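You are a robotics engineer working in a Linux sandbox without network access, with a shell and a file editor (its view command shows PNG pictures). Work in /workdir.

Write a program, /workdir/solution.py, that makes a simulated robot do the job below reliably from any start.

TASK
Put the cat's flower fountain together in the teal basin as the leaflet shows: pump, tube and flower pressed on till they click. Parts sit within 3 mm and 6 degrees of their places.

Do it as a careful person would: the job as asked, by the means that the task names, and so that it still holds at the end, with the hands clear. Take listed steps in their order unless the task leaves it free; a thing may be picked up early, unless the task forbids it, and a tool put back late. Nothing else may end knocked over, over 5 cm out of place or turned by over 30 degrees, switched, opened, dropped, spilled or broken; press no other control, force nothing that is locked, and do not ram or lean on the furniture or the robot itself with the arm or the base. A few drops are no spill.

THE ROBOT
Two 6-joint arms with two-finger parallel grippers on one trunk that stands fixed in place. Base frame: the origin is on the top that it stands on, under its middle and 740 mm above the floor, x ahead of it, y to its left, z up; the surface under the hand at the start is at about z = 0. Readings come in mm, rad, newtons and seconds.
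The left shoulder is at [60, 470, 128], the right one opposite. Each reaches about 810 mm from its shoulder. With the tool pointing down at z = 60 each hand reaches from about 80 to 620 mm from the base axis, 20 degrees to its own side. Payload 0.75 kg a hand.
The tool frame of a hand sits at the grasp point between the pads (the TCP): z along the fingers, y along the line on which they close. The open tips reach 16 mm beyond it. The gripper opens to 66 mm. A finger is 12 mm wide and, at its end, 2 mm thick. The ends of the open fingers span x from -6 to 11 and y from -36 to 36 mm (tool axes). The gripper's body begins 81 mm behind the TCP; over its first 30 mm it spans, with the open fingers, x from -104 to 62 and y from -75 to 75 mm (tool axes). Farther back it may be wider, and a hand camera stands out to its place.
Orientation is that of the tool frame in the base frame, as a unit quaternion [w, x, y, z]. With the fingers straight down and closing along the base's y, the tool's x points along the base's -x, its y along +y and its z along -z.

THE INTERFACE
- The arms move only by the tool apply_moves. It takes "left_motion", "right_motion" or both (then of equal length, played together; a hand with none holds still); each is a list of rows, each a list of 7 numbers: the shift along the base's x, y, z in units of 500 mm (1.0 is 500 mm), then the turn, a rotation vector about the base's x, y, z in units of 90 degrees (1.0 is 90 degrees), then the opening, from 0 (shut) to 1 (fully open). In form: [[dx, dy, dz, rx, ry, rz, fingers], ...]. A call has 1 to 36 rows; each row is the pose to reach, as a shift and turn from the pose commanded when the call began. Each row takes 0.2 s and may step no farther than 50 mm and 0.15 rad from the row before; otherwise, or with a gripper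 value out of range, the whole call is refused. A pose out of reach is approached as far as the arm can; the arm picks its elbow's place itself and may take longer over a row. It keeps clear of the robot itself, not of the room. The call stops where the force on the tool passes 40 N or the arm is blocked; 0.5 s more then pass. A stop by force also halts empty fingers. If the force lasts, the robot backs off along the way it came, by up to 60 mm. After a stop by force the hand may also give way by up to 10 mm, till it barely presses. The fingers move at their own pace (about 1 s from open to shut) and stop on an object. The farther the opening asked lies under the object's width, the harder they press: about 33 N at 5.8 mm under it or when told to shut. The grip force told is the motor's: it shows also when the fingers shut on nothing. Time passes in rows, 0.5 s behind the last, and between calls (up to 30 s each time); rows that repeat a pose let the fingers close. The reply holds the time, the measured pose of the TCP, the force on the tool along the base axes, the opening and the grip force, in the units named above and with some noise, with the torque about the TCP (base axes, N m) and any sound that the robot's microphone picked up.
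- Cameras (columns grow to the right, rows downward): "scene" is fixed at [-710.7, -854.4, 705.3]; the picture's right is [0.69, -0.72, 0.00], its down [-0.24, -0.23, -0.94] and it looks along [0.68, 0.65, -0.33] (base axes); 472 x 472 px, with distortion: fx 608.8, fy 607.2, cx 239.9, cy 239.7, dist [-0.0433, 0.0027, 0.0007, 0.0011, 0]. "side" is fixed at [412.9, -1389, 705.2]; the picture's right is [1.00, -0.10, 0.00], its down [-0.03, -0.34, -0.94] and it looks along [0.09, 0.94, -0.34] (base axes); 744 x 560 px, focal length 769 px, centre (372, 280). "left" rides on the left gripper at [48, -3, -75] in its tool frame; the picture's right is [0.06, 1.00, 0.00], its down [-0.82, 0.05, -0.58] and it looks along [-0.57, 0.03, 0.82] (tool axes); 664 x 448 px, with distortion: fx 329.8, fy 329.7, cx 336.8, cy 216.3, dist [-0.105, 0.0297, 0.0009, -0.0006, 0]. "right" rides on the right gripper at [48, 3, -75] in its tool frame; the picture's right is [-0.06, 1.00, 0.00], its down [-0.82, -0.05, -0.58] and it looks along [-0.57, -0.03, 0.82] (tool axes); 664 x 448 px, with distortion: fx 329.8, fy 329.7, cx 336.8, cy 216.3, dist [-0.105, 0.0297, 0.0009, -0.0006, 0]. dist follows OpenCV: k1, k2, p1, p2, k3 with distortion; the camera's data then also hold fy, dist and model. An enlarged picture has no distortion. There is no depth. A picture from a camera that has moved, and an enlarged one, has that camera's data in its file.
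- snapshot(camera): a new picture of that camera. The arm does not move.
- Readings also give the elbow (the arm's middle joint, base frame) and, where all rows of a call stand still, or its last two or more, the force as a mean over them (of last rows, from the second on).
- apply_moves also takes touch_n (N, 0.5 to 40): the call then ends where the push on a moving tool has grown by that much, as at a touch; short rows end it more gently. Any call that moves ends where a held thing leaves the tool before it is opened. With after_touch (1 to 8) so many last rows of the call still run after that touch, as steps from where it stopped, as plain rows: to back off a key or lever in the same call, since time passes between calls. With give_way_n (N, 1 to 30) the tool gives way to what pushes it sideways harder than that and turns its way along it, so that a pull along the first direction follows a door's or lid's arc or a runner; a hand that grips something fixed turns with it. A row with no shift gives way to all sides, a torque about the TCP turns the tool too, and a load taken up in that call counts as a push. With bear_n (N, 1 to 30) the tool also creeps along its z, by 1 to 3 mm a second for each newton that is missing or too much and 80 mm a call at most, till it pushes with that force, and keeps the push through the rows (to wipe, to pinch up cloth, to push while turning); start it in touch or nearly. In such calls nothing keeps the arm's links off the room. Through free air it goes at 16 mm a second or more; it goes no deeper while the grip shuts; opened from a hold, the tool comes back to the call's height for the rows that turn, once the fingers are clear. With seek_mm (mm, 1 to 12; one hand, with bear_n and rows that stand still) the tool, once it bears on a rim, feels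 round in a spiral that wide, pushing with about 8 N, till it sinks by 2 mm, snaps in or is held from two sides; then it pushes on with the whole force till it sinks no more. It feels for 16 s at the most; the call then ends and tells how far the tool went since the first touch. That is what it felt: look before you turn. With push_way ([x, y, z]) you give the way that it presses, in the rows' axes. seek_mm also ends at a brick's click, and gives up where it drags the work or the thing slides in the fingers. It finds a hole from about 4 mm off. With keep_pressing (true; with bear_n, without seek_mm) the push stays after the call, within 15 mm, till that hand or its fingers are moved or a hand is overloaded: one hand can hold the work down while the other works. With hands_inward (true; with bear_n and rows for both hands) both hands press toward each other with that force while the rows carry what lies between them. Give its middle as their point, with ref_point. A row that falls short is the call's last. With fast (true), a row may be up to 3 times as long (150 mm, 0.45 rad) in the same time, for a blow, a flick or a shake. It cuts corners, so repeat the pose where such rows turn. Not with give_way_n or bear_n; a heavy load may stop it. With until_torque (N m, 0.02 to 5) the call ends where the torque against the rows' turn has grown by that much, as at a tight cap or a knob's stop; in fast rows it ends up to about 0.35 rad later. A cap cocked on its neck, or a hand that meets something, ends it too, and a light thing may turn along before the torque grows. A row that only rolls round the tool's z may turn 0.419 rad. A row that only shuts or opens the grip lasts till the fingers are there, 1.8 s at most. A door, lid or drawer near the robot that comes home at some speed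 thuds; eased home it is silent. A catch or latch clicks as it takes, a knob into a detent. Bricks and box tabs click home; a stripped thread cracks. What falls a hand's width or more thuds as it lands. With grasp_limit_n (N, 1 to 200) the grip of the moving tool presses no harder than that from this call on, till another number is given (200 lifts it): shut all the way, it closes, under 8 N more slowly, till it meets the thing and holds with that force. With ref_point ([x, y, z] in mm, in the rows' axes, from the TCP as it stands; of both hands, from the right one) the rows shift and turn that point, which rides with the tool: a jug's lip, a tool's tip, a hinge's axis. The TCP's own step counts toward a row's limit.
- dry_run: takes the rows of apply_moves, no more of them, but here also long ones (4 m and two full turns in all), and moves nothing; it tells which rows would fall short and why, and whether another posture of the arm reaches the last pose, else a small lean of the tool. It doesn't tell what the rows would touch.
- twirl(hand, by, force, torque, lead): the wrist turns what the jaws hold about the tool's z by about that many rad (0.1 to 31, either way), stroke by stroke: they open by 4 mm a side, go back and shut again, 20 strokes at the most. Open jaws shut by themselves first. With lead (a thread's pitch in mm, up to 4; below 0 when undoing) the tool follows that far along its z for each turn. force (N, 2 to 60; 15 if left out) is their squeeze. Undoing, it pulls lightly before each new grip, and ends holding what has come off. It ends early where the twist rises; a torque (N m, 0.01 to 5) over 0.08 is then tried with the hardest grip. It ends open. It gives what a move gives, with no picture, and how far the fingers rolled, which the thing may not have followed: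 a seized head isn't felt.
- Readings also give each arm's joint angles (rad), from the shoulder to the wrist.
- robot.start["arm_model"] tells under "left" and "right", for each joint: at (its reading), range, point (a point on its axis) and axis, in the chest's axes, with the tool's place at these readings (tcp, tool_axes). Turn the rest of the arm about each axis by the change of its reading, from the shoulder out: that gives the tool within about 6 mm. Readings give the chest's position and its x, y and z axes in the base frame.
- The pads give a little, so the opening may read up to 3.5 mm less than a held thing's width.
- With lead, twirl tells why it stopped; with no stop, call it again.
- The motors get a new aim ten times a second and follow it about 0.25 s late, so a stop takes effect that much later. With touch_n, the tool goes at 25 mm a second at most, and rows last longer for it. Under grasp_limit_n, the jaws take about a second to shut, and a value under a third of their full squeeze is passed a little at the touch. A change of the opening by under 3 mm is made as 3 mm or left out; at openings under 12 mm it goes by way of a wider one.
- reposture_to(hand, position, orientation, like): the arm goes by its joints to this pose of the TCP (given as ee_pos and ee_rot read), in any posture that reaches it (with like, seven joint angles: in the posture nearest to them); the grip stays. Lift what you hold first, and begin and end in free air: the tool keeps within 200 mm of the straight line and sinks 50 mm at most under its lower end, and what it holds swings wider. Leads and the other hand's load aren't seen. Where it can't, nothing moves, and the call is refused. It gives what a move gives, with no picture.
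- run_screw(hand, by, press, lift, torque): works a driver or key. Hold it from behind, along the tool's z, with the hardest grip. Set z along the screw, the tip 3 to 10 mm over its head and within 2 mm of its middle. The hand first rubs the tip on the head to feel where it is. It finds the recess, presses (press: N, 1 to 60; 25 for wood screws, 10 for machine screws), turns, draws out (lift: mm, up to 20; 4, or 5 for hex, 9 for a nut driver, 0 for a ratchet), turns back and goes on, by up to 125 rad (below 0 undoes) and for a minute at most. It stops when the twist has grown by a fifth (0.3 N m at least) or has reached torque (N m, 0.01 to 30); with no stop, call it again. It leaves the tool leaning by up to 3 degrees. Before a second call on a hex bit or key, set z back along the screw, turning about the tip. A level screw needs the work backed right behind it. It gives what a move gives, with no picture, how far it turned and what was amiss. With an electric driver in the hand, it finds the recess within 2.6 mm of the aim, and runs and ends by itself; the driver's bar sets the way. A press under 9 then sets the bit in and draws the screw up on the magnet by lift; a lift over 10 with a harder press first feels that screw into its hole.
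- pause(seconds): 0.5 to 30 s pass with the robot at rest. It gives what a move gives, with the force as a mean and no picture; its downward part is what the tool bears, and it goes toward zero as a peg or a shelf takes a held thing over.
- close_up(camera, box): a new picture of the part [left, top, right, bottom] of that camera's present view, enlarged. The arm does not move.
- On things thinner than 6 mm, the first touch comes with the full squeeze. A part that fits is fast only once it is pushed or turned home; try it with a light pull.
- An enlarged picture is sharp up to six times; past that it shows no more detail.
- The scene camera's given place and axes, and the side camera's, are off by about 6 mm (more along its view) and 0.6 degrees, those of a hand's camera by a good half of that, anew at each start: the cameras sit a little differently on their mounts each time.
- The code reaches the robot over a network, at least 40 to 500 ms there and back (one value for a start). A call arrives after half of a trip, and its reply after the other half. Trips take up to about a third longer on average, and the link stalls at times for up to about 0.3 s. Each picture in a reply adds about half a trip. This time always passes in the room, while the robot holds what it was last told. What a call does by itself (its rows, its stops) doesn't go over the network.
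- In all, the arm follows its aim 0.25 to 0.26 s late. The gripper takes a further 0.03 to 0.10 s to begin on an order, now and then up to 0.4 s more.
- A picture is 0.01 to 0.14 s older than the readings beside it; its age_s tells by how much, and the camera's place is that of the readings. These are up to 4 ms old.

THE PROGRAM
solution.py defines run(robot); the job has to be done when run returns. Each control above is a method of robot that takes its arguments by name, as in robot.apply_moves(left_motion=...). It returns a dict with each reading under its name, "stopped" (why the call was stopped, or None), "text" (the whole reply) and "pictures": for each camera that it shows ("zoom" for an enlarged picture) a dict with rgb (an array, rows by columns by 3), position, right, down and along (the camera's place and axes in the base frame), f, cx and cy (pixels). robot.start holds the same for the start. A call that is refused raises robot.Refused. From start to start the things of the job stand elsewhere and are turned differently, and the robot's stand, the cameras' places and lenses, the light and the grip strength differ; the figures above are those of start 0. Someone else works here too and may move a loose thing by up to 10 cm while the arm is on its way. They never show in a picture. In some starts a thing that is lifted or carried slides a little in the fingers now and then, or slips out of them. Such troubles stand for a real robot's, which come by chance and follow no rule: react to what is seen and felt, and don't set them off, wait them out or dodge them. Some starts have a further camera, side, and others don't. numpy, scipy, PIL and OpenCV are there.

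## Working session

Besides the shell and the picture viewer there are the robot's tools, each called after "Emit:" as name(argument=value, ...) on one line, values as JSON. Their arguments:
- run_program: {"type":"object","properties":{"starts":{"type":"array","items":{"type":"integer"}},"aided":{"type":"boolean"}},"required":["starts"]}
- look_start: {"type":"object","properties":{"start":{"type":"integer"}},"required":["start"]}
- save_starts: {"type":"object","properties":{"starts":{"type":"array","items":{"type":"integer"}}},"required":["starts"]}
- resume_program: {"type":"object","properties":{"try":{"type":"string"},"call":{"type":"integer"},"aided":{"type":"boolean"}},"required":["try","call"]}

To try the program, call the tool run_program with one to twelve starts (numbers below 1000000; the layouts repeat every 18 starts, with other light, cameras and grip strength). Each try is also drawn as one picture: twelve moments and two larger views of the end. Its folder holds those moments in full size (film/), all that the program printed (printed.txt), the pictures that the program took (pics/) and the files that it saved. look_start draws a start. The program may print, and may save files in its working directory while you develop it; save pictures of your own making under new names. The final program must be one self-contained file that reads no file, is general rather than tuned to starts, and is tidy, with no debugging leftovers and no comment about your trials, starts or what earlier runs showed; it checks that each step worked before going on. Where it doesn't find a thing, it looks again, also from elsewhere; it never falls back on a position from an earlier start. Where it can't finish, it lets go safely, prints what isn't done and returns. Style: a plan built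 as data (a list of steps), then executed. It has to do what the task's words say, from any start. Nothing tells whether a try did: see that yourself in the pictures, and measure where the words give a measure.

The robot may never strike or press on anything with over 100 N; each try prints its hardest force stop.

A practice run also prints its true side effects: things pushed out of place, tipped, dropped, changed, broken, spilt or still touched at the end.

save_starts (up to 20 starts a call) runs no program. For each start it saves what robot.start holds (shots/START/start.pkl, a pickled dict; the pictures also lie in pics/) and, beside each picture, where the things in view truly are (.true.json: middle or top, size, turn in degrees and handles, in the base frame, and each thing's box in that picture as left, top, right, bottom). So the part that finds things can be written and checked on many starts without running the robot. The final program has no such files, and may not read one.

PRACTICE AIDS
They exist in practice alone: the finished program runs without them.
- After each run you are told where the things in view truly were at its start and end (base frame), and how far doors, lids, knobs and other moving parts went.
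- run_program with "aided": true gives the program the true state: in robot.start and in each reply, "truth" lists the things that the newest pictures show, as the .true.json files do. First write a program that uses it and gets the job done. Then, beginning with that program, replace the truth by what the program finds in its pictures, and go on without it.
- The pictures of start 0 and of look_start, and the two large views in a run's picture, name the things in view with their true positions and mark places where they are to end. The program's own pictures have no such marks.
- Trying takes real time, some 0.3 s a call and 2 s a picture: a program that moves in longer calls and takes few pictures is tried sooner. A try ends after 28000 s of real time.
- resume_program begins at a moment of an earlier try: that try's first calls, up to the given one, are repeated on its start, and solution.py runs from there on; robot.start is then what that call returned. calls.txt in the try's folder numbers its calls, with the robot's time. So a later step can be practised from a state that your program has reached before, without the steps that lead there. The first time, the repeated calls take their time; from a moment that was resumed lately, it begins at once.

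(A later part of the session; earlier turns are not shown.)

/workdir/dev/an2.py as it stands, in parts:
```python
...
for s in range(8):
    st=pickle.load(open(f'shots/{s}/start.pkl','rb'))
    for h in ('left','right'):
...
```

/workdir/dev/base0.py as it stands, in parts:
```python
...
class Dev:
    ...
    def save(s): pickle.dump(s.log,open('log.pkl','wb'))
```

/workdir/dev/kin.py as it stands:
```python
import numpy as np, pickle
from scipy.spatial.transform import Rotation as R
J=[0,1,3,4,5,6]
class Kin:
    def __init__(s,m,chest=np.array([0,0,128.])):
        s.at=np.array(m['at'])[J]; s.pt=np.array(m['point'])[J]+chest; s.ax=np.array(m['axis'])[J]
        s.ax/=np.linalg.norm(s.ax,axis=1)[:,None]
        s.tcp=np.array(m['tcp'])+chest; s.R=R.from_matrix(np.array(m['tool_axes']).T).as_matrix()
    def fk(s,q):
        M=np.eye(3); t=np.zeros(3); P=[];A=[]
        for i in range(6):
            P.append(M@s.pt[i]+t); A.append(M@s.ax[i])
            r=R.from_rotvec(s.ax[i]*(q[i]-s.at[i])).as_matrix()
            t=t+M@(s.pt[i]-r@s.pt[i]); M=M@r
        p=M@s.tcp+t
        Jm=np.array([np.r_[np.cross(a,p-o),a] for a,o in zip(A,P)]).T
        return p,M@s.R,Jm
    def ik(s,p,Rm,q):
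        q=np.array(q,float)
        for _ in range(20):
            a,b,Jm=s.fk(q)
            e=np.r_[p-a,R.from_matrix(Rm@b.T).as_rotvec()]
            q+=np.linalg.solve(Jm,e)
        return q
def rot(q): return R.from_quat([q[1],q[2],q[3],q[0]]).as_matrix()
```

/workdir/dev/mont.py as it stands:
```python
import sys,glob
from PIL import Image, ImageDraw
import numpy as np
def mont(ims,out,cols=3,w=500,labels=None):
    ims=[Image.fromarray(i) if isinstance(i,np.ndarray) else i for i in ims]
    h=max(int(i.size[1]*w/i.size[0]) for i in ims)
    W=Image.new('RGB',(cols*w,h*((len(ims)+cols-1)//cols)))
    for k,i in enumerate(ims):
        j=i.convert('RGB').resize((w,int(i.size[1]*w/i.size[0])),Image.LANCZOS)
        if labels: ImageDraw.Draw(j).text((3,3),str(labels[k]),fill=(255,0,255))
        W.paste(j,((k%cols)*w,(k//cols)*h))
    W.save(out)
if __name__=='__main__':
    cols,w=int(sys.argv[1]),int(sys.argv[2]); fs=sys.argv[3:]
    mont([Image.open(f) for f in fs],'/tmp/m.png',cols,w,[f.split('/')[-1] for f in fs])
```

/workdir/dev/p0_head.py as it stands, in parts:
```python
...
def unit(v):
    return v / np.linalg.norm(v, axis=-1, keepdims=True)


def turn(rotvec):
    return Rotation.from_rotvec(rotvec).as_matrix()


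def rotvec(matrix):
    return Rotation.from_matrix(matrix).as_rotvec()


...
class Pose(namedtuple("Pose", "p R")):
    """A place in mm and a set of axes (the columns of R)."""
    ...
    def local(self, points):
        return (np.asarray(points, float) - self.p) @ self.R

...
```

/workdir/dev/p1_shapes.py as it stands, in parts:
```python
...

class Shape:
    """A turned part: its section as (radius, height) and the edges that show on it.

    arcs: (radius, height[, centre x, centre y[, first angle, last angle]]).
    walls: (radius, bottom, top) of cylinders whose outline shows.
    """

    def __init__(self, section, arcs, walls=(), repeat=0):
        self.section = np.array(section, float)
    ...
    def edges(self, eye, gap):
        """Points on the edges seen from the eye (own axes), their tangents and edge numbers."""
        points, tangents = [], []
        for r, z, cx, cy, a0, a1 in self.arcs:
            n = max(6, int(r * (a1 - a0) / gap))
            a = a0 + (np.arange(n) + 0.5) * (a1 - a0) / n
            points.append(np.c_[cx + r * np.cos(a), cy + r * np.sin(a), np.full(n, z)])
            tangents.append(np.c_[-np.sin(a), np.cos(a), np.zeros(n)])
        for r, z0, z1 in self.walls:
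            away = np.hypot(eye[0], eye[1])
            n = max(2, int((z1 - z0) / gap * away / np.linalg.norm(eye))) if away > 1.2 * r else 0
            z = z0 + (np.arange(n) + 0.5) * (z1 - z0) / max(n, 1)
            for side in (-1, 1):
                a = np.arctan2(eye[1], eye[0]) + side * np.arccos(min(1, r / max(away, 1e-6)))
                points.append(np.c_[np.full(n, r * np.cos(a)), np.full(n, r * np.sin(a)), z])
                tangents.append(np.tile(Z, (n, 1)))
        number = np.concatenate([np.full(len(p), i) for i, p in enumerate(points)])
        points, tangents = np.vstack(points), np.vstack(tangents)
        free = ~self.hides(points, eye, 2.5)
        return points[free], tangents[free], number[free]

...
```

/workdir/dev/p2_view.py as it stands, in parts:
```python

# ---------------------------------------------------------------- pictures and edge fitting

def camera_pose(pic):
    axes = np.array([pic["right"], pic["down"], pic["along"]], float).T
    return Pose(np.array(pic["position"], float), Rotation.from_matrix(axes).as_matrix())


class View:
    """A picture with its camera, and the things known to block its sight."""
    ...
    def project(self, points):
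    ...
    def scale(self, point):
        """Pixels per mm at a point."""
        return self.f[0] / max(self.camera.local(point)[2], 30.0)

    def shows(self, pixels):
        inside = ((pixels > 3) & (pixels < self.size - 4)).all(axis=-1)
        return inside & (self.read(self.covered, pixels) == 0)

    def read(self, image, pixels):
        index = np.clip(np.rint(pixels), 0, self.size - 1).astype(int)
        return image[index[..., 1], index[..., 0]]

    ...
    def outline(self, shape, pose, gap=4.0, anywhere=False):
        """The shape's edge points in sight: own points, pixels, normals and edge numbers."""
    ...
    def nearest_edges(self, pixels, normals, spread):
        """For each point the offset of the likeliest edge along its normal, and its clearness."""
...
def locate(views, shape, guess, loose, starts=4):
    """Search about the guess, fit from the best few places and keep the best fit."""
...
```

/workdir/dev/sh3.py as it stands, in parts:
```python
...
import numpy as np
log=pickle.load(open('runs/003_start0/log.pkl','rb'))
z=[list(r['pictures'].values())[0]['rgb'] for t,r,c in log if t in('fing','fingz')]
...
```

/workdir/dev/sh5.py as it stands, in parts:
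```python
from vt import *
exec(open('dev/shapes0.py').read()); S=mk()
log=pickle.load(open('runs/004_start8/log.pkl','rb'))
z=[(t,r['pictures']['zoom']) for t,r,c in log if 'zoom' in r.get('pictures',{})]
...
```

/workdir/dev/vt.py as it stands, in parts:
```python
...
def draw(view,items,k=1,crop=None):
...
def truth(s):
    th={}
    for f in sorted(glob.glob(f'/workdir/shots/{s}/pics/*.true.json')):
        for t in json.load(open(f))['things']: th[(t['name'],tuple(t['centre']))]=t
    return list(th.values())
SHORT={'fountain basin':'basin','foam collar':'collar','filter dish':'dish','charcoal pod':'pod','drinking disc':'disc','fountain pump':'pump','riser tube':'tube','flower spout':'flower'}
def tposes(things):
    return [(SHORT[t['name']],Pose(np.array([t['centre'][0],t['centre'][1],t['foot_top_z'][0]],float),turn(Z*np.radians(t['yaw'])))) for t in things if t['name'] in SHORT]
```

View /tmp/m.png

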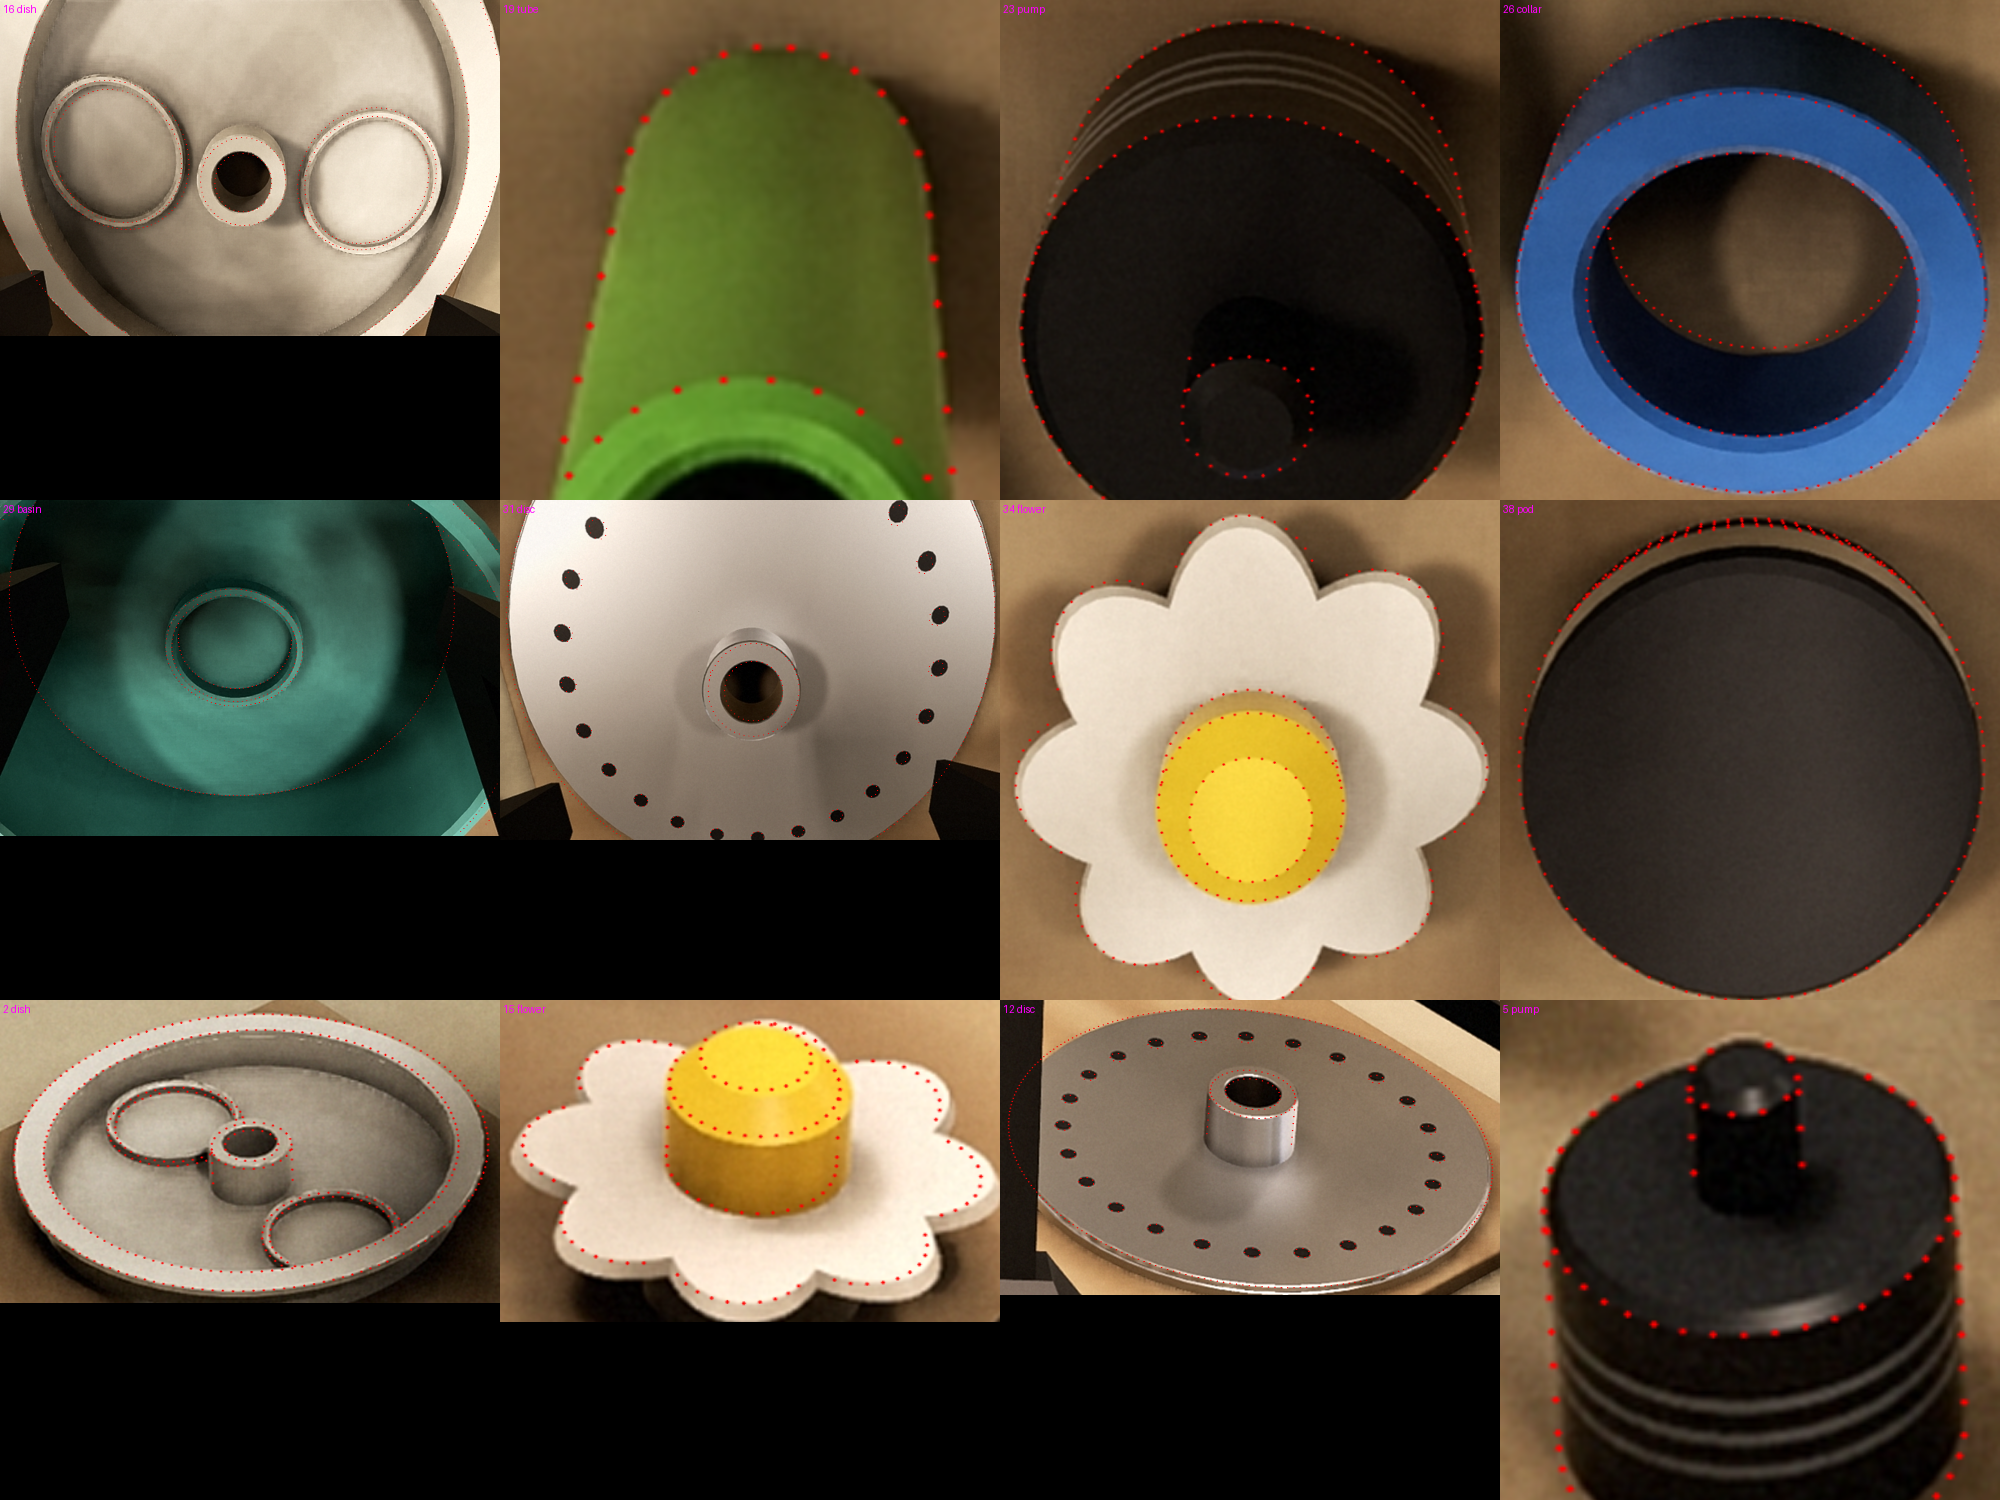

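```bash
cd /workdir; python3 - <<'E'
s=open('/workdir/dev/p1_shapes.py').read()
a=s.index('class Shape:'); b=s.index('        for r, z0, z1 in self.walls:')
s=s[:a]+'''def circle(radius, z, x=0.0, y=0.0, lobes=0.0):
    """Points round a level circle; with lobes, round eight petals that deep."""
    a = np.linspace(0, 2 * np.pi, int(20 * radius) + 1)
    r = radius - lobes * (1 - np.abs(np.cos(4 * a)))
    return np.c_[x + r * np.cos(a), y + r * np.sin(a), np.full(len(a), z)]


def line(a, b):
    return np.linspace(a, b, int(3 * np.linalg.norm(np.subtract(a, b))) + 2)


class Shape:
    """A turned part and the edges that show on it.

    section: its outline as (radius, height); curves: its edges as rows of close points;
    walls: (radius, bottom, top) of its cylinders; repeat: how often it looks the same
    in a full turn, 0 if always.
    """

    def __init__(self, section, curves, walls=(), repeat=0):
        self.section = np.array(section, float)
        self.curves, self.walls, self.repeat = curves, walls, repeat
        self.radius, self.height = self.section.max(axis=0)

    def edges(self, eye, gap):
        """Points on the edges seen from the eye (own axes), their tangents and edge numbers."""
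        points, tangents = [], []
        for curve in self.curves:
            stride = int(np.clip(gap * 3, 1, max(len(curve) // 6, 1)))
            pick = np.arange(stride // 2, len(curve) - 1, stride)
            points.append(curve[pick])
            tangents.append(unit(curve[pick + 1] - curve[np.maximum(pick - 1, 0)]))
'''+s[b:]
open('/workdir/dev/p1_shapes.py','w').write(s)
E
cat > dev/shapes0.py <<'E'
C=circle
def basin(rc=1.5,ri=75,zf=4,so=23,si=19.5,sz=10,sc=1.5,ci=1.):
    return Shape([(0,0),(80,0),(80,62-rc),(80-rc,62),(ri+ci,62),(ri,62-ci),(ri,zf),(so,zf),(so,sz),(si+sc,sz),(si,sz-sc),(si,zf),(0,zf)],
      [C(80,0),C(80,62-rc),C(ri,62-ci),C(ri,zf),C(so,sz),C(si+sc,sz),C(si,sz-sc),C(si,zf)],[(80,0,62-rc)])
def pump(h=30,c=1.5,rn=5,cn=1.5,s0=12,ds=4,w=1.,b=1.):
    return Shape([(0,0),(19-b,0),(19,b),(19,h-c),(19-c,h),(rn,h),(rn,44-cn),(rn-cn,44),(0,44)],[C(19,b),C(19,h-c),C(19-c,h),C(rn,44-cn),C(rn-cn,44)]+[C(19.1,s0+k*ds+e*w/2) for k in range(3) for e in(-1,1)],[(19,b,h-c),(rn,h,44-cn)])
def collar(ri=20,ci=1.5,co=.5,cb=1.5):
    return Shape([(ri+cb,0),(28,0),(28,22-co),(28-co,22),(ri+ci,22),(ri,22-ci),(ri,cb),(ri+cb,0)],[C(28,0),C(28,22-co),C(ri+ci,22),C(ri,22-ci),C(ri,cb)],[(28,0,22-co)])
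def tube(ri=5.2,co=1.,ci=.8,b=.5):
    return Shape([(ri,0),(8.5-b,0),(8.5,b),(8.5,68-co),(8.5-co,68),(ri+ci,68),(ri,68-ci),(ri,0)],[C(8.5,b),C(8.5,68-co),C(ri,68-ci)],[(8.5,b,68-co)])
def dish(ri=70,zf=3,ho=14,hi=9.3,hz=20,x=42,a=21.3,b=23.5,rz=6,fl=17.5,rb=74):
    return Shape([(hi,0),(rb,0),(rb,fl),(80,fl),(80,20),(ri,20),(ri,zf),(ho,zf),(ho,hz),(hi,hz),(hi,0)],
      [C(80,20),C(80,fl),C(rb,0),C(ri,20),C(ri,zf),C(ho,hz),C(hi,hz)]+[C(r,rz,s*x,0) for s in(-1,1) for r in (a,b)],[(ho,zf,hz),(rb,0,fl)],2)
def pod(c=1.2,z0=4,z1=10,b=1.):
    return Shape([(0,0),(20-b,0),(20,b),(20,14-c),(20-c,14),(0,14)],[C(20,b),C(20,14-c),C(20-c,14),C(20,z1),C(20,z0)],[(20,b,14-c)])
def disc(z=7,ho=15,hi=9.3,rd=63,d=2.5,ze=6.5):
    return Shape([(hi,0),(70,0),(70,4),(80,4),(80,ze),(79,z),(ho,z),(ho,26),(hi,26),(hi,0)],[C(80,ze),C(ho,26),C(hi,26)]+[C(d,z,rd*np.cos(a),rd*np.sin(a)) for a in np.arange(24)*np.pi/12],[(ho,z,26)],24)
def flower(rk=11,zp=17,zk=28,rt=7,lob=6.5,ze=15,rp=26):
    return Shape([(8.5,0),(13,0),(13,14),(23,14),(23,ze),(21,zp),(rk,zp),(rk,zk),(rt,32),(0,32)],[C(rk,zp),C(rk,zk),C(rt,32),C(27,ze,lobes=lob),C(rp,zp,lobes=lob)],[(rk,zp,zk)],8)
MK=dict(basin=basin,pump=pump,collar=collar,tube=tube,dish=dish,pod=pod,disc=disc,flower=flower)
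E
cat > dev/dims.py <<'E'
from vt import *
import inspect
from scipy.spatial import cKDTree
from PIL import Image
exec(open('dev/shapes0.py').read())
def loadpic(f):
    p=json.load(open(f+'.json')); p['rgb']=np.array(Image.open(f+'.png').convert('RGB')); return p
log=pickle.load(open('runs/004_start8/log.pkl','rb'))
Zs=[(SHORT[t],r['pictures']['zoom'],i) for i,(t,r,c) in enumerate([l for l in log if 'zoom' in l[1].get('pictures',{})])]
def tp(s,n): return [p for m,p in tposes(truth(s)) if m==n][0]
extra={'basin':[2,7],'pump':[6],'collar':[6],'tube':[6],'dish':[5,6],'pod':[3],'flower':[3],'disc':[4]}
for n in sys.argv[1:]:
    mk=MK[n]; par={k:float(v.default) for k,v in inspect.signature(mk).parameters.items()}; par0=dict(par); keys=list(par)
    obs=[]
    for m,p,i in Zs:
        if m==n and i!=4: obs.append([View(p),tp(8,n),np.array([10,10,4,1,1,3.]) if i>15 else np.array([10,10,4,.5,.5,2])])
    if n=='basin':
        for t,r,c in log:
            if t=='fountain basin' and 'left' in r['pictures']: obs.append([View(r['pictures']['left']),tp(8,n),np.array([10,10,4,1,1,3.])])
    for i in extra[n]: obs.append([View(loadpic(f'runs/002_start0/pics/00{i}_zoom')),tp(0,n),np.array([10,10,4,.5,.5,2])])
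    for o in obs:
        v=o[0]; v.covered=cv2.dilate(cv2.morphologyEx((v.rgb.max(2)<32).astype(np.uint8),cv2.MORPH_OPEN,np.ones((25,25))),np.ones((9,9))) if n in('dish','disc','flower') else v.covered
        o.append(locate([v],mk(**par),o[1],o[2]).pose)
    for it in range(14):
        sh=mk(**par); shs=[mk(**{**par,k:par[k]+.02}) for k in keys]
        N=len(keys)+6*len(obs); H=np.zeros((N,N)); g=np.zeros(N); sc=[]
        for j,(v,pr,loose,pose) in enumerate(obs):
            own,px,nr,num=v.outline(sh,pose); s=v.scale(pose.p); wd=max(s*(.8 if it<6 else .4),1)
            off,cl=v.nearest_edges(px,nr,wd); arm=own@pose.R.T
            gr=np.stack([((v.project(arm+pose.p+.01*e)-px)*nr).sum(1)/.01 for e in np.eye(3)],1)
            A=np.zeros((len(own),N)); A[:,len(keys)+6*j:len(keys)+6*j+6]=np.c_[gr,np.cross(arm,gr)]
            eye=pose.local(v.camera.p)
            for k,s2 in enumerate(shs):
                p2,t2,n2=s2.edges(eye,.3)
                if not len(p2): continue
                dd,ix=cKDTree(np.c_[p2,n2*100]).query(np.c_[own,num*100]); d=p2[ix]-own; d-=(d*t2[ix]).sum(1)[:,None]*t2[ix]
                d[dd>.5]=0; d[np.linalg.norm(d,axis=1)>.04]=0
                A[:,k]=(gr*(d@pose.R.T)).sum(1)/.02
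            w=cl/(1+(off/wd/.8)**2)**2/(max(.35,.1*s)**2*max(len(own),30)/60)
            H+=A.T@(A*w[:,None]); g+=A.T@(w*off)
            F=np.kron(np.eye(2),pr.R.T)/np.r_[loose[:3],np.radians(loose[3:])][:,None]; sl=slice(len(keys)+6*j,len(keys)+6*j+6)
            H[sl,sl]+=F.T@F; g[sl]+=F.T@F@np.r_[pr.p-pose.p,rotvec(pr.R@pose.R.T)]
            sc.append((cl*np.exp(-.5*(off/max(.9,.35*s))**2)).mean())
        for k,key in enumerate(keys): H[k,k]+=1; g[k]+=par0[key]-par[key]
        st=np.linalg.solve(H,g)
        for k,key in enumerate(keys): par[key]+=st[k]
        for j,o in enumerate(obs):
            d=st[len(keys)+6*j:][:6]; o[3]=Pose(o[3].p+d[:3],turn(d[3:])@o[3].R)
    sd=np.sqrt(np.diag(np.linalg.inv(H)))
    print(n,', '.join(f'{k}={par[k]:.2f}({sd[i]:.2f})' for i,k in enumerate(keys)),np.array(sc))
    print('   dz',np.array([(o[3].p-o[1].p)[2] for o in obs]))
    mont([draw(o[0],[(mk(**par),o[3])],2,8) for o in obs],f'/tmp/d_{n}.png',3,600)
E
time python3 dev/dims.py basin pump collar tube dish pod disc flower
```

```text
basin rc=1.26(0.07), ri=74.17(0.03), zf=3.78(0.09), so=22.77(0.02), si=19.62(0.02), sz=10.36(0.10), sc=1.25(0.02), ci=1.03(0.08) [0.55 0.57 0.78 0.72 0.75 0.48 0.47 0.6  0.8  0.75]
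   dz [ 5.48 -0.43  7.85  8.77  6.6   9.47  4.52  2.39 -0.68  7.51]
pump h=29.89(0.08), c=1.44(0.02), rn=5.00(0.02), cn=1.46(0.04), s0=11.48(0.09), ds=4.04(0.03), w=1.70(0.04), b=0.78(0.12) [0.91 0.9  0.79 0.83 0.98 0.91]
   dz [-9.04 -8.61  3.68  4.01  2.36  3.82]
collar ri=19.70(0.01), ci=1.54(0.02), co=0.49(0.04), cb=1.54(0.08) [0.86 0.71 0.89 0.92 0.93 0.71]
   dz [-7.49 -6.27  3.72  4.3   2.51  6.2 ]
tube ri=5.37(0.01), co=1.03(0.55), ci=1.00(0.55), b=-1.06(0.57) [0.93 0.92 0.92 0.91 0.71 0.88]
   dz [-14.12 -15.08   4.31   3.79  -4.25  -3.31]
dish ri=69.44(0.02), zf=4.66(0.05), ho=13.95(0.03), hi=9.20(0.04), hz=21.41(0.06), x=41.85(0.03), a=21.55(0.03), b=23.02(0.03), rz=6.28(0.05), fl=17.66(0.05), rb=73.85(0.10) [0.77 0.72 0.73 0.75 0.69 0.68 0.72]
   dz [-7.36 -4.74  1.53  2.07  0.16 -1.5   6.34]
pod c=1.01(0.01), z0=3.73(0.04), z1=9.95(0.04), b=0.69(0.05) [0.9  0.91 0.92 0.87 0.87 0.94]
   dz [-2.95 -3.08  2.11  1.94  0.8   0.86]
disc z=6.24(0.06), ho=14.85(0.02), hi=9.44(0.03), rd=63.00(0.02), d=2.60(0.01), ze=5.66(0.06) [0.79 0.95 0.89 0.99 0.73]
   dz [-15.79  -1.92  -1.6   -3.23  -9.45]
flower rk=10.21(0.02), zp=18.65(0.06), zk=28.07(0.06), rt=6.54(0.02), lob=5.57(0.03), ze=16.67(0.06), rp=26.18(0.02) [0.76 0.67 0.9  0.87 0.89 0.8 ]
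   dz [42.38 39.59 12.68 12.05 12.77 40.03]
real	0m34.088s
user	0m47.575s
sys	0m0.539s
```

```bash
cd /workdir; python3 - <<'E'
s=open('dev/shapes0.py').read()
s=s.replace("def flower(rk=11,zp=17,zk=28,rt=7,lob=6.5,ze=15,rp=26):\n","def flower(ro=29,zp=18,zk=28,rt=7,lob=6,ze=16,rp=28,lob2=6):\n    rk=11\n").replace("C(27,ze,lobes=lob),","C(ro,ze,lobes=lob2),")
s=s.replace("def dish(ri=70,zf=3,ho=14,hi=9.3,hz=20,x=42,a=21.3,b=23.5,rz=6,fl=17.5,rb=74):","def dish(ri=69.4,zf=4,ho=14,hi=9.3,hz=20,x=42,a=21.5,b=23,rz=6,fl=17.5,rb=73.5,ro=80):").replace("[C(80,20),C(80,fl),C(rb,0)","[C(ro,20),C(80,fl),C(rb,0)")
s=s.replace("ri=75,zf=4,so=23,si=19.5,sz=10,sc=1.5","ri=74.2,zf=4,so=22.8,si=19.6,sz=10.3,sc=1.25")
s=s.replace("def tube(ri=5.2,co=1.,ci=.8,b=.5):\n","def tube(ri=5.3,co=1.,ci=.8):\n    b=0\n")
open('dev/shapes0.py','w').write(s)
E
python3 dev/dims.py flower dish tube basin; python3 -c "
from PIL import Image
a=Image.open('/tmp/d_dish.png'); b=Image.open('/tmp/d_flower.png'); print(a.size,b.size)
W=Image.new('RGB',(1800,1500)); W.paste(a.crop((0,0,1800,a.size[1]*2//3)),(0,0)); W.paste(b.crop((0,0,1800,650)),(0,a.size[1]*2//3)); W.save('/tmp/m.png')"
```

```text
flower ro=29.21(0.04), zp=17.87(0.06), zk=27.79(0.06), rt=7.05(0.02), lob=6.05(0.04), ze=15.83(0.06), rp=28.18(0.04), lob2=6.30(0.04) [0.84 0.81 0.91 0.88 0.89 0.82]
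   dz [-6.37 -6.26  0.48  0.79 -0.76 -2.18]
dish ri=69.43(0.07), zf=4.66(0.05), ho=13.94(0.03), hi=9.20(0.04), hz=21.42(0.06), x=41.94(0.05), a=21.65(0.03), b=22.63(0.03), rz=6.41(0.05), fl=17.67(0.07), rb=72.92(0.12), ro=79.99(0.08) [0.78 0.72 0.74 0.76 0.71 0.69 0.73]
   dz [-7.3  -4.61  1.53  2.08  0.17 -1.57  6.42]
tube ri=5.36(0.01), co=0.08(0.18), ci=0.03(0.17) [0.91 0.85 0.91 0.9  0.74 0.84]
   dz [-12.84 -13.08   3.36   3.36  -5.12  -3.82]
basin rc=1.52(0.07), ri=73.90(0.02), zf=3.02(0.09), so=22.71(0.02), si=19.51(0.02), sz=9.78(0.10), sc=1.28(0.02), ci=1.56(0.07) [0.72 0.73 0.79 0.75 0.6  0.58 0.56 0.61 0.84 0.8 ]
   dz [-3.76 -2.57  9.28 10.08  8.37  4.27  4.9   3.01  0.76  9.71]
(1800, 1230) (1800, 1268)
```

View /tmp/m.png

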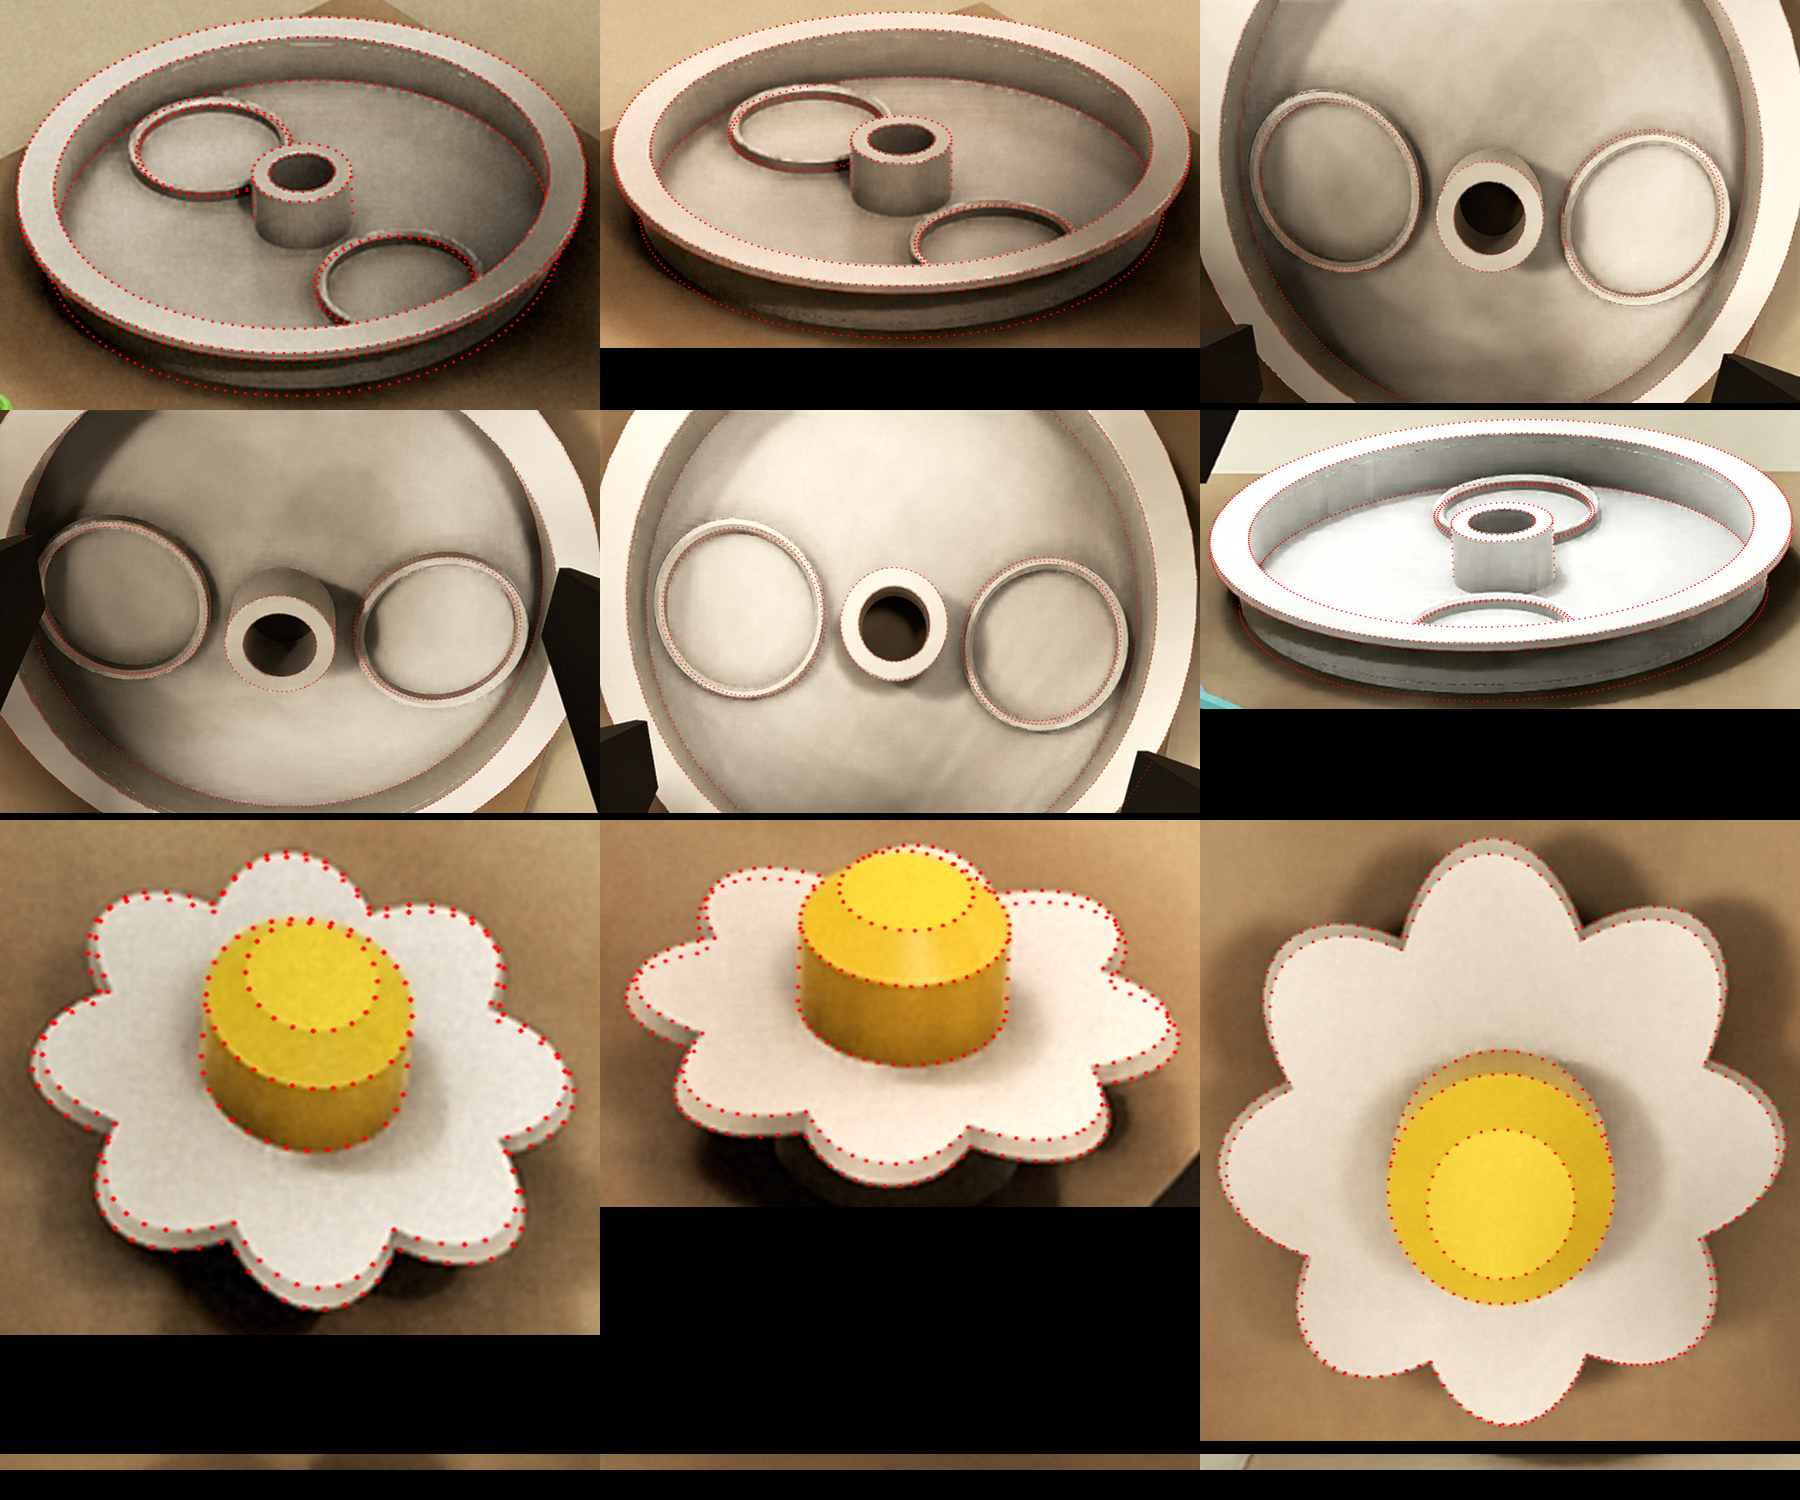

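```bash
cd /workdir; python3 - <<'E'
s=open('dev/shapes0.py').read()
a=s.index('def dish'); b=s.index('def pod')
s=s[:a]+'''def dish(ri=69.4,zf=3,ho=14,hi=9.2,ft=18.5,x=42,a=21.4,b=23.6,rz=6.5,fl=16,rb=72.8):
    return Shape([(hi,0),(rb,0),(rb,fl),(80,fl),(80,ft),(ri,ft),(ri,zf),(ho,zf),(ho,20),(hi,20),(hi,0)],
      [C(80,ft),C(80,fl),C(rb,0),C(ri,ft),C(ri,zf),C(ho,20),C(hi,20)]+[C(r,rz,s*x,0) for s in(-1,1) for r in (a,b)],[(ho,zf,20),(rb,0,fl)],2)
'''+s[b:]
s=s.replace("rc=1.5,ri=74.2,zf=4,so=22.8,si=19.6,sz=10.3,sc=1.25,ci=1.","rc=1.5,ri=74,zf=4,so=22.7,si=19.5,sz=10.3,sc=1.25,ci=1.5")
open('dev/shapes0.py','w').write(s)
E
python3 dev/dims.py dish basin
cat > dev/fing.py <<'E'
from vt import *
from kin import rot
from scipy.optimize import least_squares
from scipy.spatial import cKDTree
# silhouette points of the fingers
def sil(v,box):
    g=v.rgb.astype(np.float32).max(2)
    return g
obs=[]
def add(pic,r,h,key,w):
    tool=Pose(np.array(r[h+'_ee_pos']),rot(r[h+'_ee_rot'])); obs.append((View(pic,tool.inv()*camera_pose(pic)),key,w))
for s in range(18):
    st=pickle.load(open(f'shots/{s}/start.pkl','rb'))
    for h in('left','right'): add(st['pictures'][h],st,h,(s,h),st[h+'_width'])
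log=pickle.load(open('runs/003_start0/log.pkl','rb')); h='left';k=0
for t,r,c in log:
    if t=='move': last=r
    if t in('fing','fingz'):
        h='left' if k<8 else 'right'; k+=1
        if last[h+'_width']>10: add(list(r['pictures'].values())[0],last,h,(0,h),last[h+'_width'])
class Fing:
    def __init__(s,w,xt=6,xb=5,t=2,ax=.3,ay=.3,bx=.3,zt=16):
        s.c=[]
        for sg in(-1,1):
            m=np.array([1,sg,1]); o=np.array([0,w/2,0])
            P1=np.array([xt,t,zt]);P2=np.array([xt,0,zt]);P3=np.array([-xb,0,zt])
            for a,b in((P1+[ax,ay,-1],P1+np.array([ax,ay,-1])*45),(P2-[1,0,0],P3+[1,0,0]),(P3+np.array([-bx,0,-1])*2,P3+np.array([-bx,0,-1])*40)): s.c.append(np.linspace((a+o)*m,(b+o)*m,40))
    def edges(s,eye,gap):
        return np.vstack(s.c),np.vstack([np.tile(unit(c[1]-c[0]),(len(c),1)) for c in s.c]),np.repeat(np.arange(6),40)
par=dict(xt=6,xb=4,t=2,ax=.45,ay=.33,bx=.3,zt=16)
if __name__=='__main__':
    v,key,w=obs[36]
    I=Pose(np.zeros(3),np.eye(3))
    f=locate([v],Fing(w,**par),I,np.array([2,2,2,.3,.3,.3]))
    print(f)
    mont([draw(obs[i][0],[(Fing(obs[i][2],**par),f.pose)]) for i in(36,38,40)],'/tmp/m.png',3,600)
E
python3 dev/fing.py
```

```text
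dish ri=69.44(0.02), zf=2.96(0.07), ho=13.89(0.03), hi=9.20(0.04), ft=18.30(0.06), x=42.57(0.03), a=21.21(0.02), b=23.67(0.03), rz=6.05(0.07), fl=15.93(0.07), rb=72.08(0.08) [0.82 0.78 0.76 0.75 0.74 0.73 0.75]
   dz [-5.71 -2.93  3.18  3.75  1.86  0.23  8.2 ]
basin rc=1.56(0.07), ri=73.90(0.02), zf=3.51(0.09), so=22.69(0.02), si=19.51(0.02), sz=10.35(0.09), sc=1.26(0.02), ci=1.60(0.07) [0.71 0.73 0.78 0.75 0.59 0.57 0.55 0.61 0.85 0.8 ]
   dz [-3.79 -2.6   8.78  9.56  7.89  4.3   4.91  3.03  0.79  9.78]
Fit(pose=Pose(p=array([ 2.81,  1.27, -5.75]), R=array([[ 1.,  0., -0.],
       [-0.,  1., -0.],
       [ 0.,  0.,  1.]])), score=0.473375974298051, seen=np.float64(235.91363690461986), doubt=array([0.12, 0.1 , 0.1 , 0.  , 0.  , 0.  ]))
```

View /tmp/m.png

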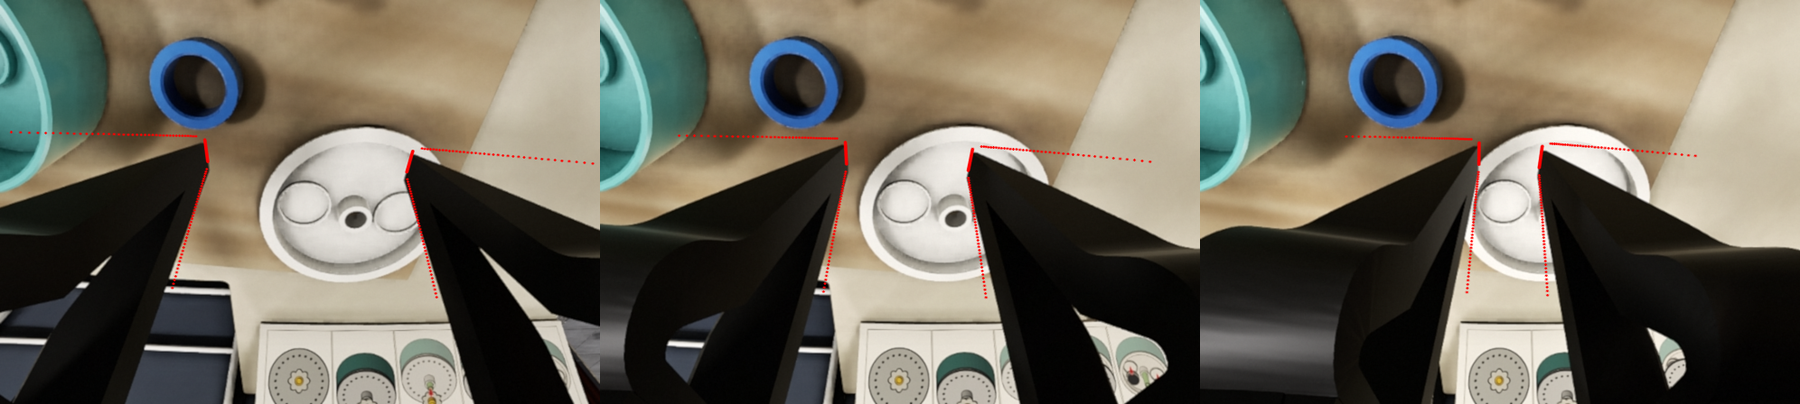

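```bash
cd /workdir; cat > dev/fing2.py <<'E'
from fing import *
class Fing2(Fing):
    def __init__(s,w,xt,xb,t,ax,ay,bx,by,zt,g):
        s.c=[]
        for sg in(-1,1):
            m=np.array([1,sg,1]); o=np.array([0,w/2+g,0])
            P1=np.array([xt,t,zt]);P2=np.array([xt,0,zt]);P3=np.array([-xb,0,zt])
            for a,b in((P1+[ax,ay,-1],P1+np.array([ax,ay,-1])*40),(P2-[1,0,0],P3+[1,0,0]),(P3+np.array([-bx,by,-1])*2,P3+np.array([-bx,by,-1])*40)): s.c.append(np.linspace((a+o)*m,(b+o)*m,40))
v=obs[36][0]
D={65.9:[[(222,159),(0,245)],[(227,160),(230,188)],[(230,188),(113,447)],[(461,173),(663,268)],[(456,172),(448,200)],[(448,200),(537,447)]],
   40:[[(267,161),(61,250)],[(272,162),(273,190)],[(273,190),(204,447)],[(417,171),(625,274)],[(412,170),(407,198)],[(407,198),(459,447)]],
   0:[[(340,166),(195,260)],[],[],[(346,167),(520,272)],[],[]]}
keys='xt xb t ax ay bx by zt g'.split(); x0=np.array([5,5,1.5,.3,.3,.3,0,16,0,0,0,0])
def res(x):
    out=[]
    for w,L in D.items():
        F=Fing2(w,*x[:9])
        for c,pts in zip(F.c,L):
            n=unit(np.cross(c[0]+x[9:]-v.camera.p,c[-1]+x[9:]-v.camera.p))
            for p in pts: out.append(v.ray([p])[0]@n*330)
    return np.r_[out,(x-x0)/np.array([3,3,1,1,1,1,.2,.1,.1,3,3,3])]
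x=least_squares(res,x0).x; print(x,res(x))
par=dict(zip(keys,x[:9])); I=Pose(np.zeros(3),np.eye(3)); loose=np.array([3,3,3,.3,.3,.3])
poses={}
for v,key,w in obs:
    if key not in poses: f=locate([v],Fing2(w,**par),I,loose); poses[key]=f.pose
for it in range(12):
    ks=list(poses); N=9+6*len(ks); H=np.zeros((N,N)); g=np.zeros(N); sc=[]
    for v,key,w in obs:
        j=ks.index(key); pose=poses[key]; sh=Fing2(w,**par)
        own,tg,num=sh.edges(0,0); px=v.project(pose.at(own)); al=v.project(pose.at(own+.05*tg))-px; nr=unit(np.c_[al[:,1],-al[:,0]]); ok=v.shows(px)
        wd=(3 if it<6 else 1.2)*v.f[0]/330; off,cl=v.nearest_edges(px,nr,wd); arm=own@pose.R.T
        gr=np.stack([((v.project(arm+pose.p+.01*e)-px)*nr).sum(1)/.01 for e in np.eye(3)],1)
        A=np.zeros((len(own),N)); A[:,9+6*j:15+6*j]=np.c_[gr,np.cross(arm,gr)]
        for k,kk in enumerate(keys): A[:,k]=(gr*((Fing2(w,**{**par,kk:par[kk]+.001}).edges(0,0)[0]-own)@pose.R.T)).sum(1)/.001
        wt=ok*cl/(1+(off/wd/.8)**2)**2/(v.f[0]/330)**2
        H+=A.T@(A*wt[:,None]); g+=A.T@(wt*off); sc.append((cl*np.exp(-.5*(off/.9)**2))[ok].mean())
    for j,key in enumerate(ks):
        pose=poses[key]; F=np.diag(1/np.r_[2,2,2,np.radians([.3]*3)]); sl=slice(9+6*j,15+6*j)
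        H[sl,sl]+=F@F; g[sl]+=F@F@np.r_[-pose.p,-rotvec(pose.R)]
    for k,kk in enumerate(keys): H[k,k]+=1; g[k]+=x[k]-par[kk]
    st=np.linalg.solve(H,g)
    for k,kk in enumerate(keys): par[kk]+=st[k]
    for j,key in enumerate(ks): d=st[9+6*j:][:6]; poses[key]=Pose(poses[key].p+d[:3],turn(d[3:])@poses[key].R)
print({k:round(v,3) for k,v in par.items()},np.sqrt(np.diag(np.linalg.inv(H)))[:9]); print(np.array(sc))
P=np.array([np.r_[p.p,np.degrees(rotvec(p.R))] for p in poses.values()]); print(P[:8]); print(P.mean(0),P.std(0))
mont([draw(obs[i][0],[(Fing2(obs[i][2],**par),poses[obs[i][1]])]) for i in(36,39,40,5,12,25)],'/tmp/m.png',3,600)
E
cd dev; sed -i "s#'shots/#'/workdir/shots/#; s#f'shots/#f'/workdir/shots/#; s#'runs/#'/workdir/runs/#" fing.py; python3 fing2.py
```

```text
[ 5.37  4.14  0.4   0.16  0.48  0.14  0.02 15.99 -0.02  1.23  1.07 -6.48] [ 0.51 -4.35 -1.3  -0.57 -0.49  7.05 -0.57  1.49 -0.51 -0.61 -0.28  2.16  0.97 -0.2  -0.81 -0.33 -0.27  1.06  0.1  -2.58 -0.42 -1.21 -0.81  6.22 -0.76 -4.97  0.4  -7.06  0.12 -0.29 -1.1  -0.14  0.18
 -0.16  0.11 -0.07 -0.24  0.41  0.36 -2.16]
{'xt': np.float64(7.402), 'xb': np.float64(2.193), 't': np.float64(2.653), 'ax': np.float64(0.207), 'ay': np.float64(0.419), 'bx': np.float64(0.362), 'by': np.float64(0.1), 'zt': np.float64(16.034), 'g': np.float64(0.049)} [0.31 0.3  0.26 0.   0.01 0.   0.   0.32 0.03]
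[0.59 0.59 0.98 0.92 0.95 0.96 0.98 0.94 0.97 0.95 0.43 0.95 0.96 0.92 0.98 0.96 0.98 0.96 0.98 0.95 0.97 0.97 0.98 0.98 0.98 0.97 0.99 0.97 0.97 0.69 0.98 0.94 0.98 0.93 0.96 0.89 0.91 0.59 0.81
 0.53 0.62 0.14 0.95 0.86 0.96 0.78 0.9  0.92]
[[-1.51  1.45 -5.49  0.18 -0.12 -0.02]
 [ 0.47  2.38  0.82 -0.02  0.01  0.02]
 [ 2.21  0.86 -2.29 -0.16  0.14 -0.25]
 [ 4.71 -1.95 -3.88 -0.28  0.09 -0.14]
 [-0.93 -2.79 -0.5   0.15  0.13  0.05]
 [ 0.47 -1.2  -2.17 -0.08 -0.15 -0.18]
 [-0.97 -3.59  1.14  0.26  0.01 -0.06]
 [-3.86  2.22  3.43 -0.52  0.04 -0.12]]
[ 0.44 -0.14  0.   -0.03  0.01 -0.02] [2.68 1.94 3.94 0.25 0.15 0.25]
```

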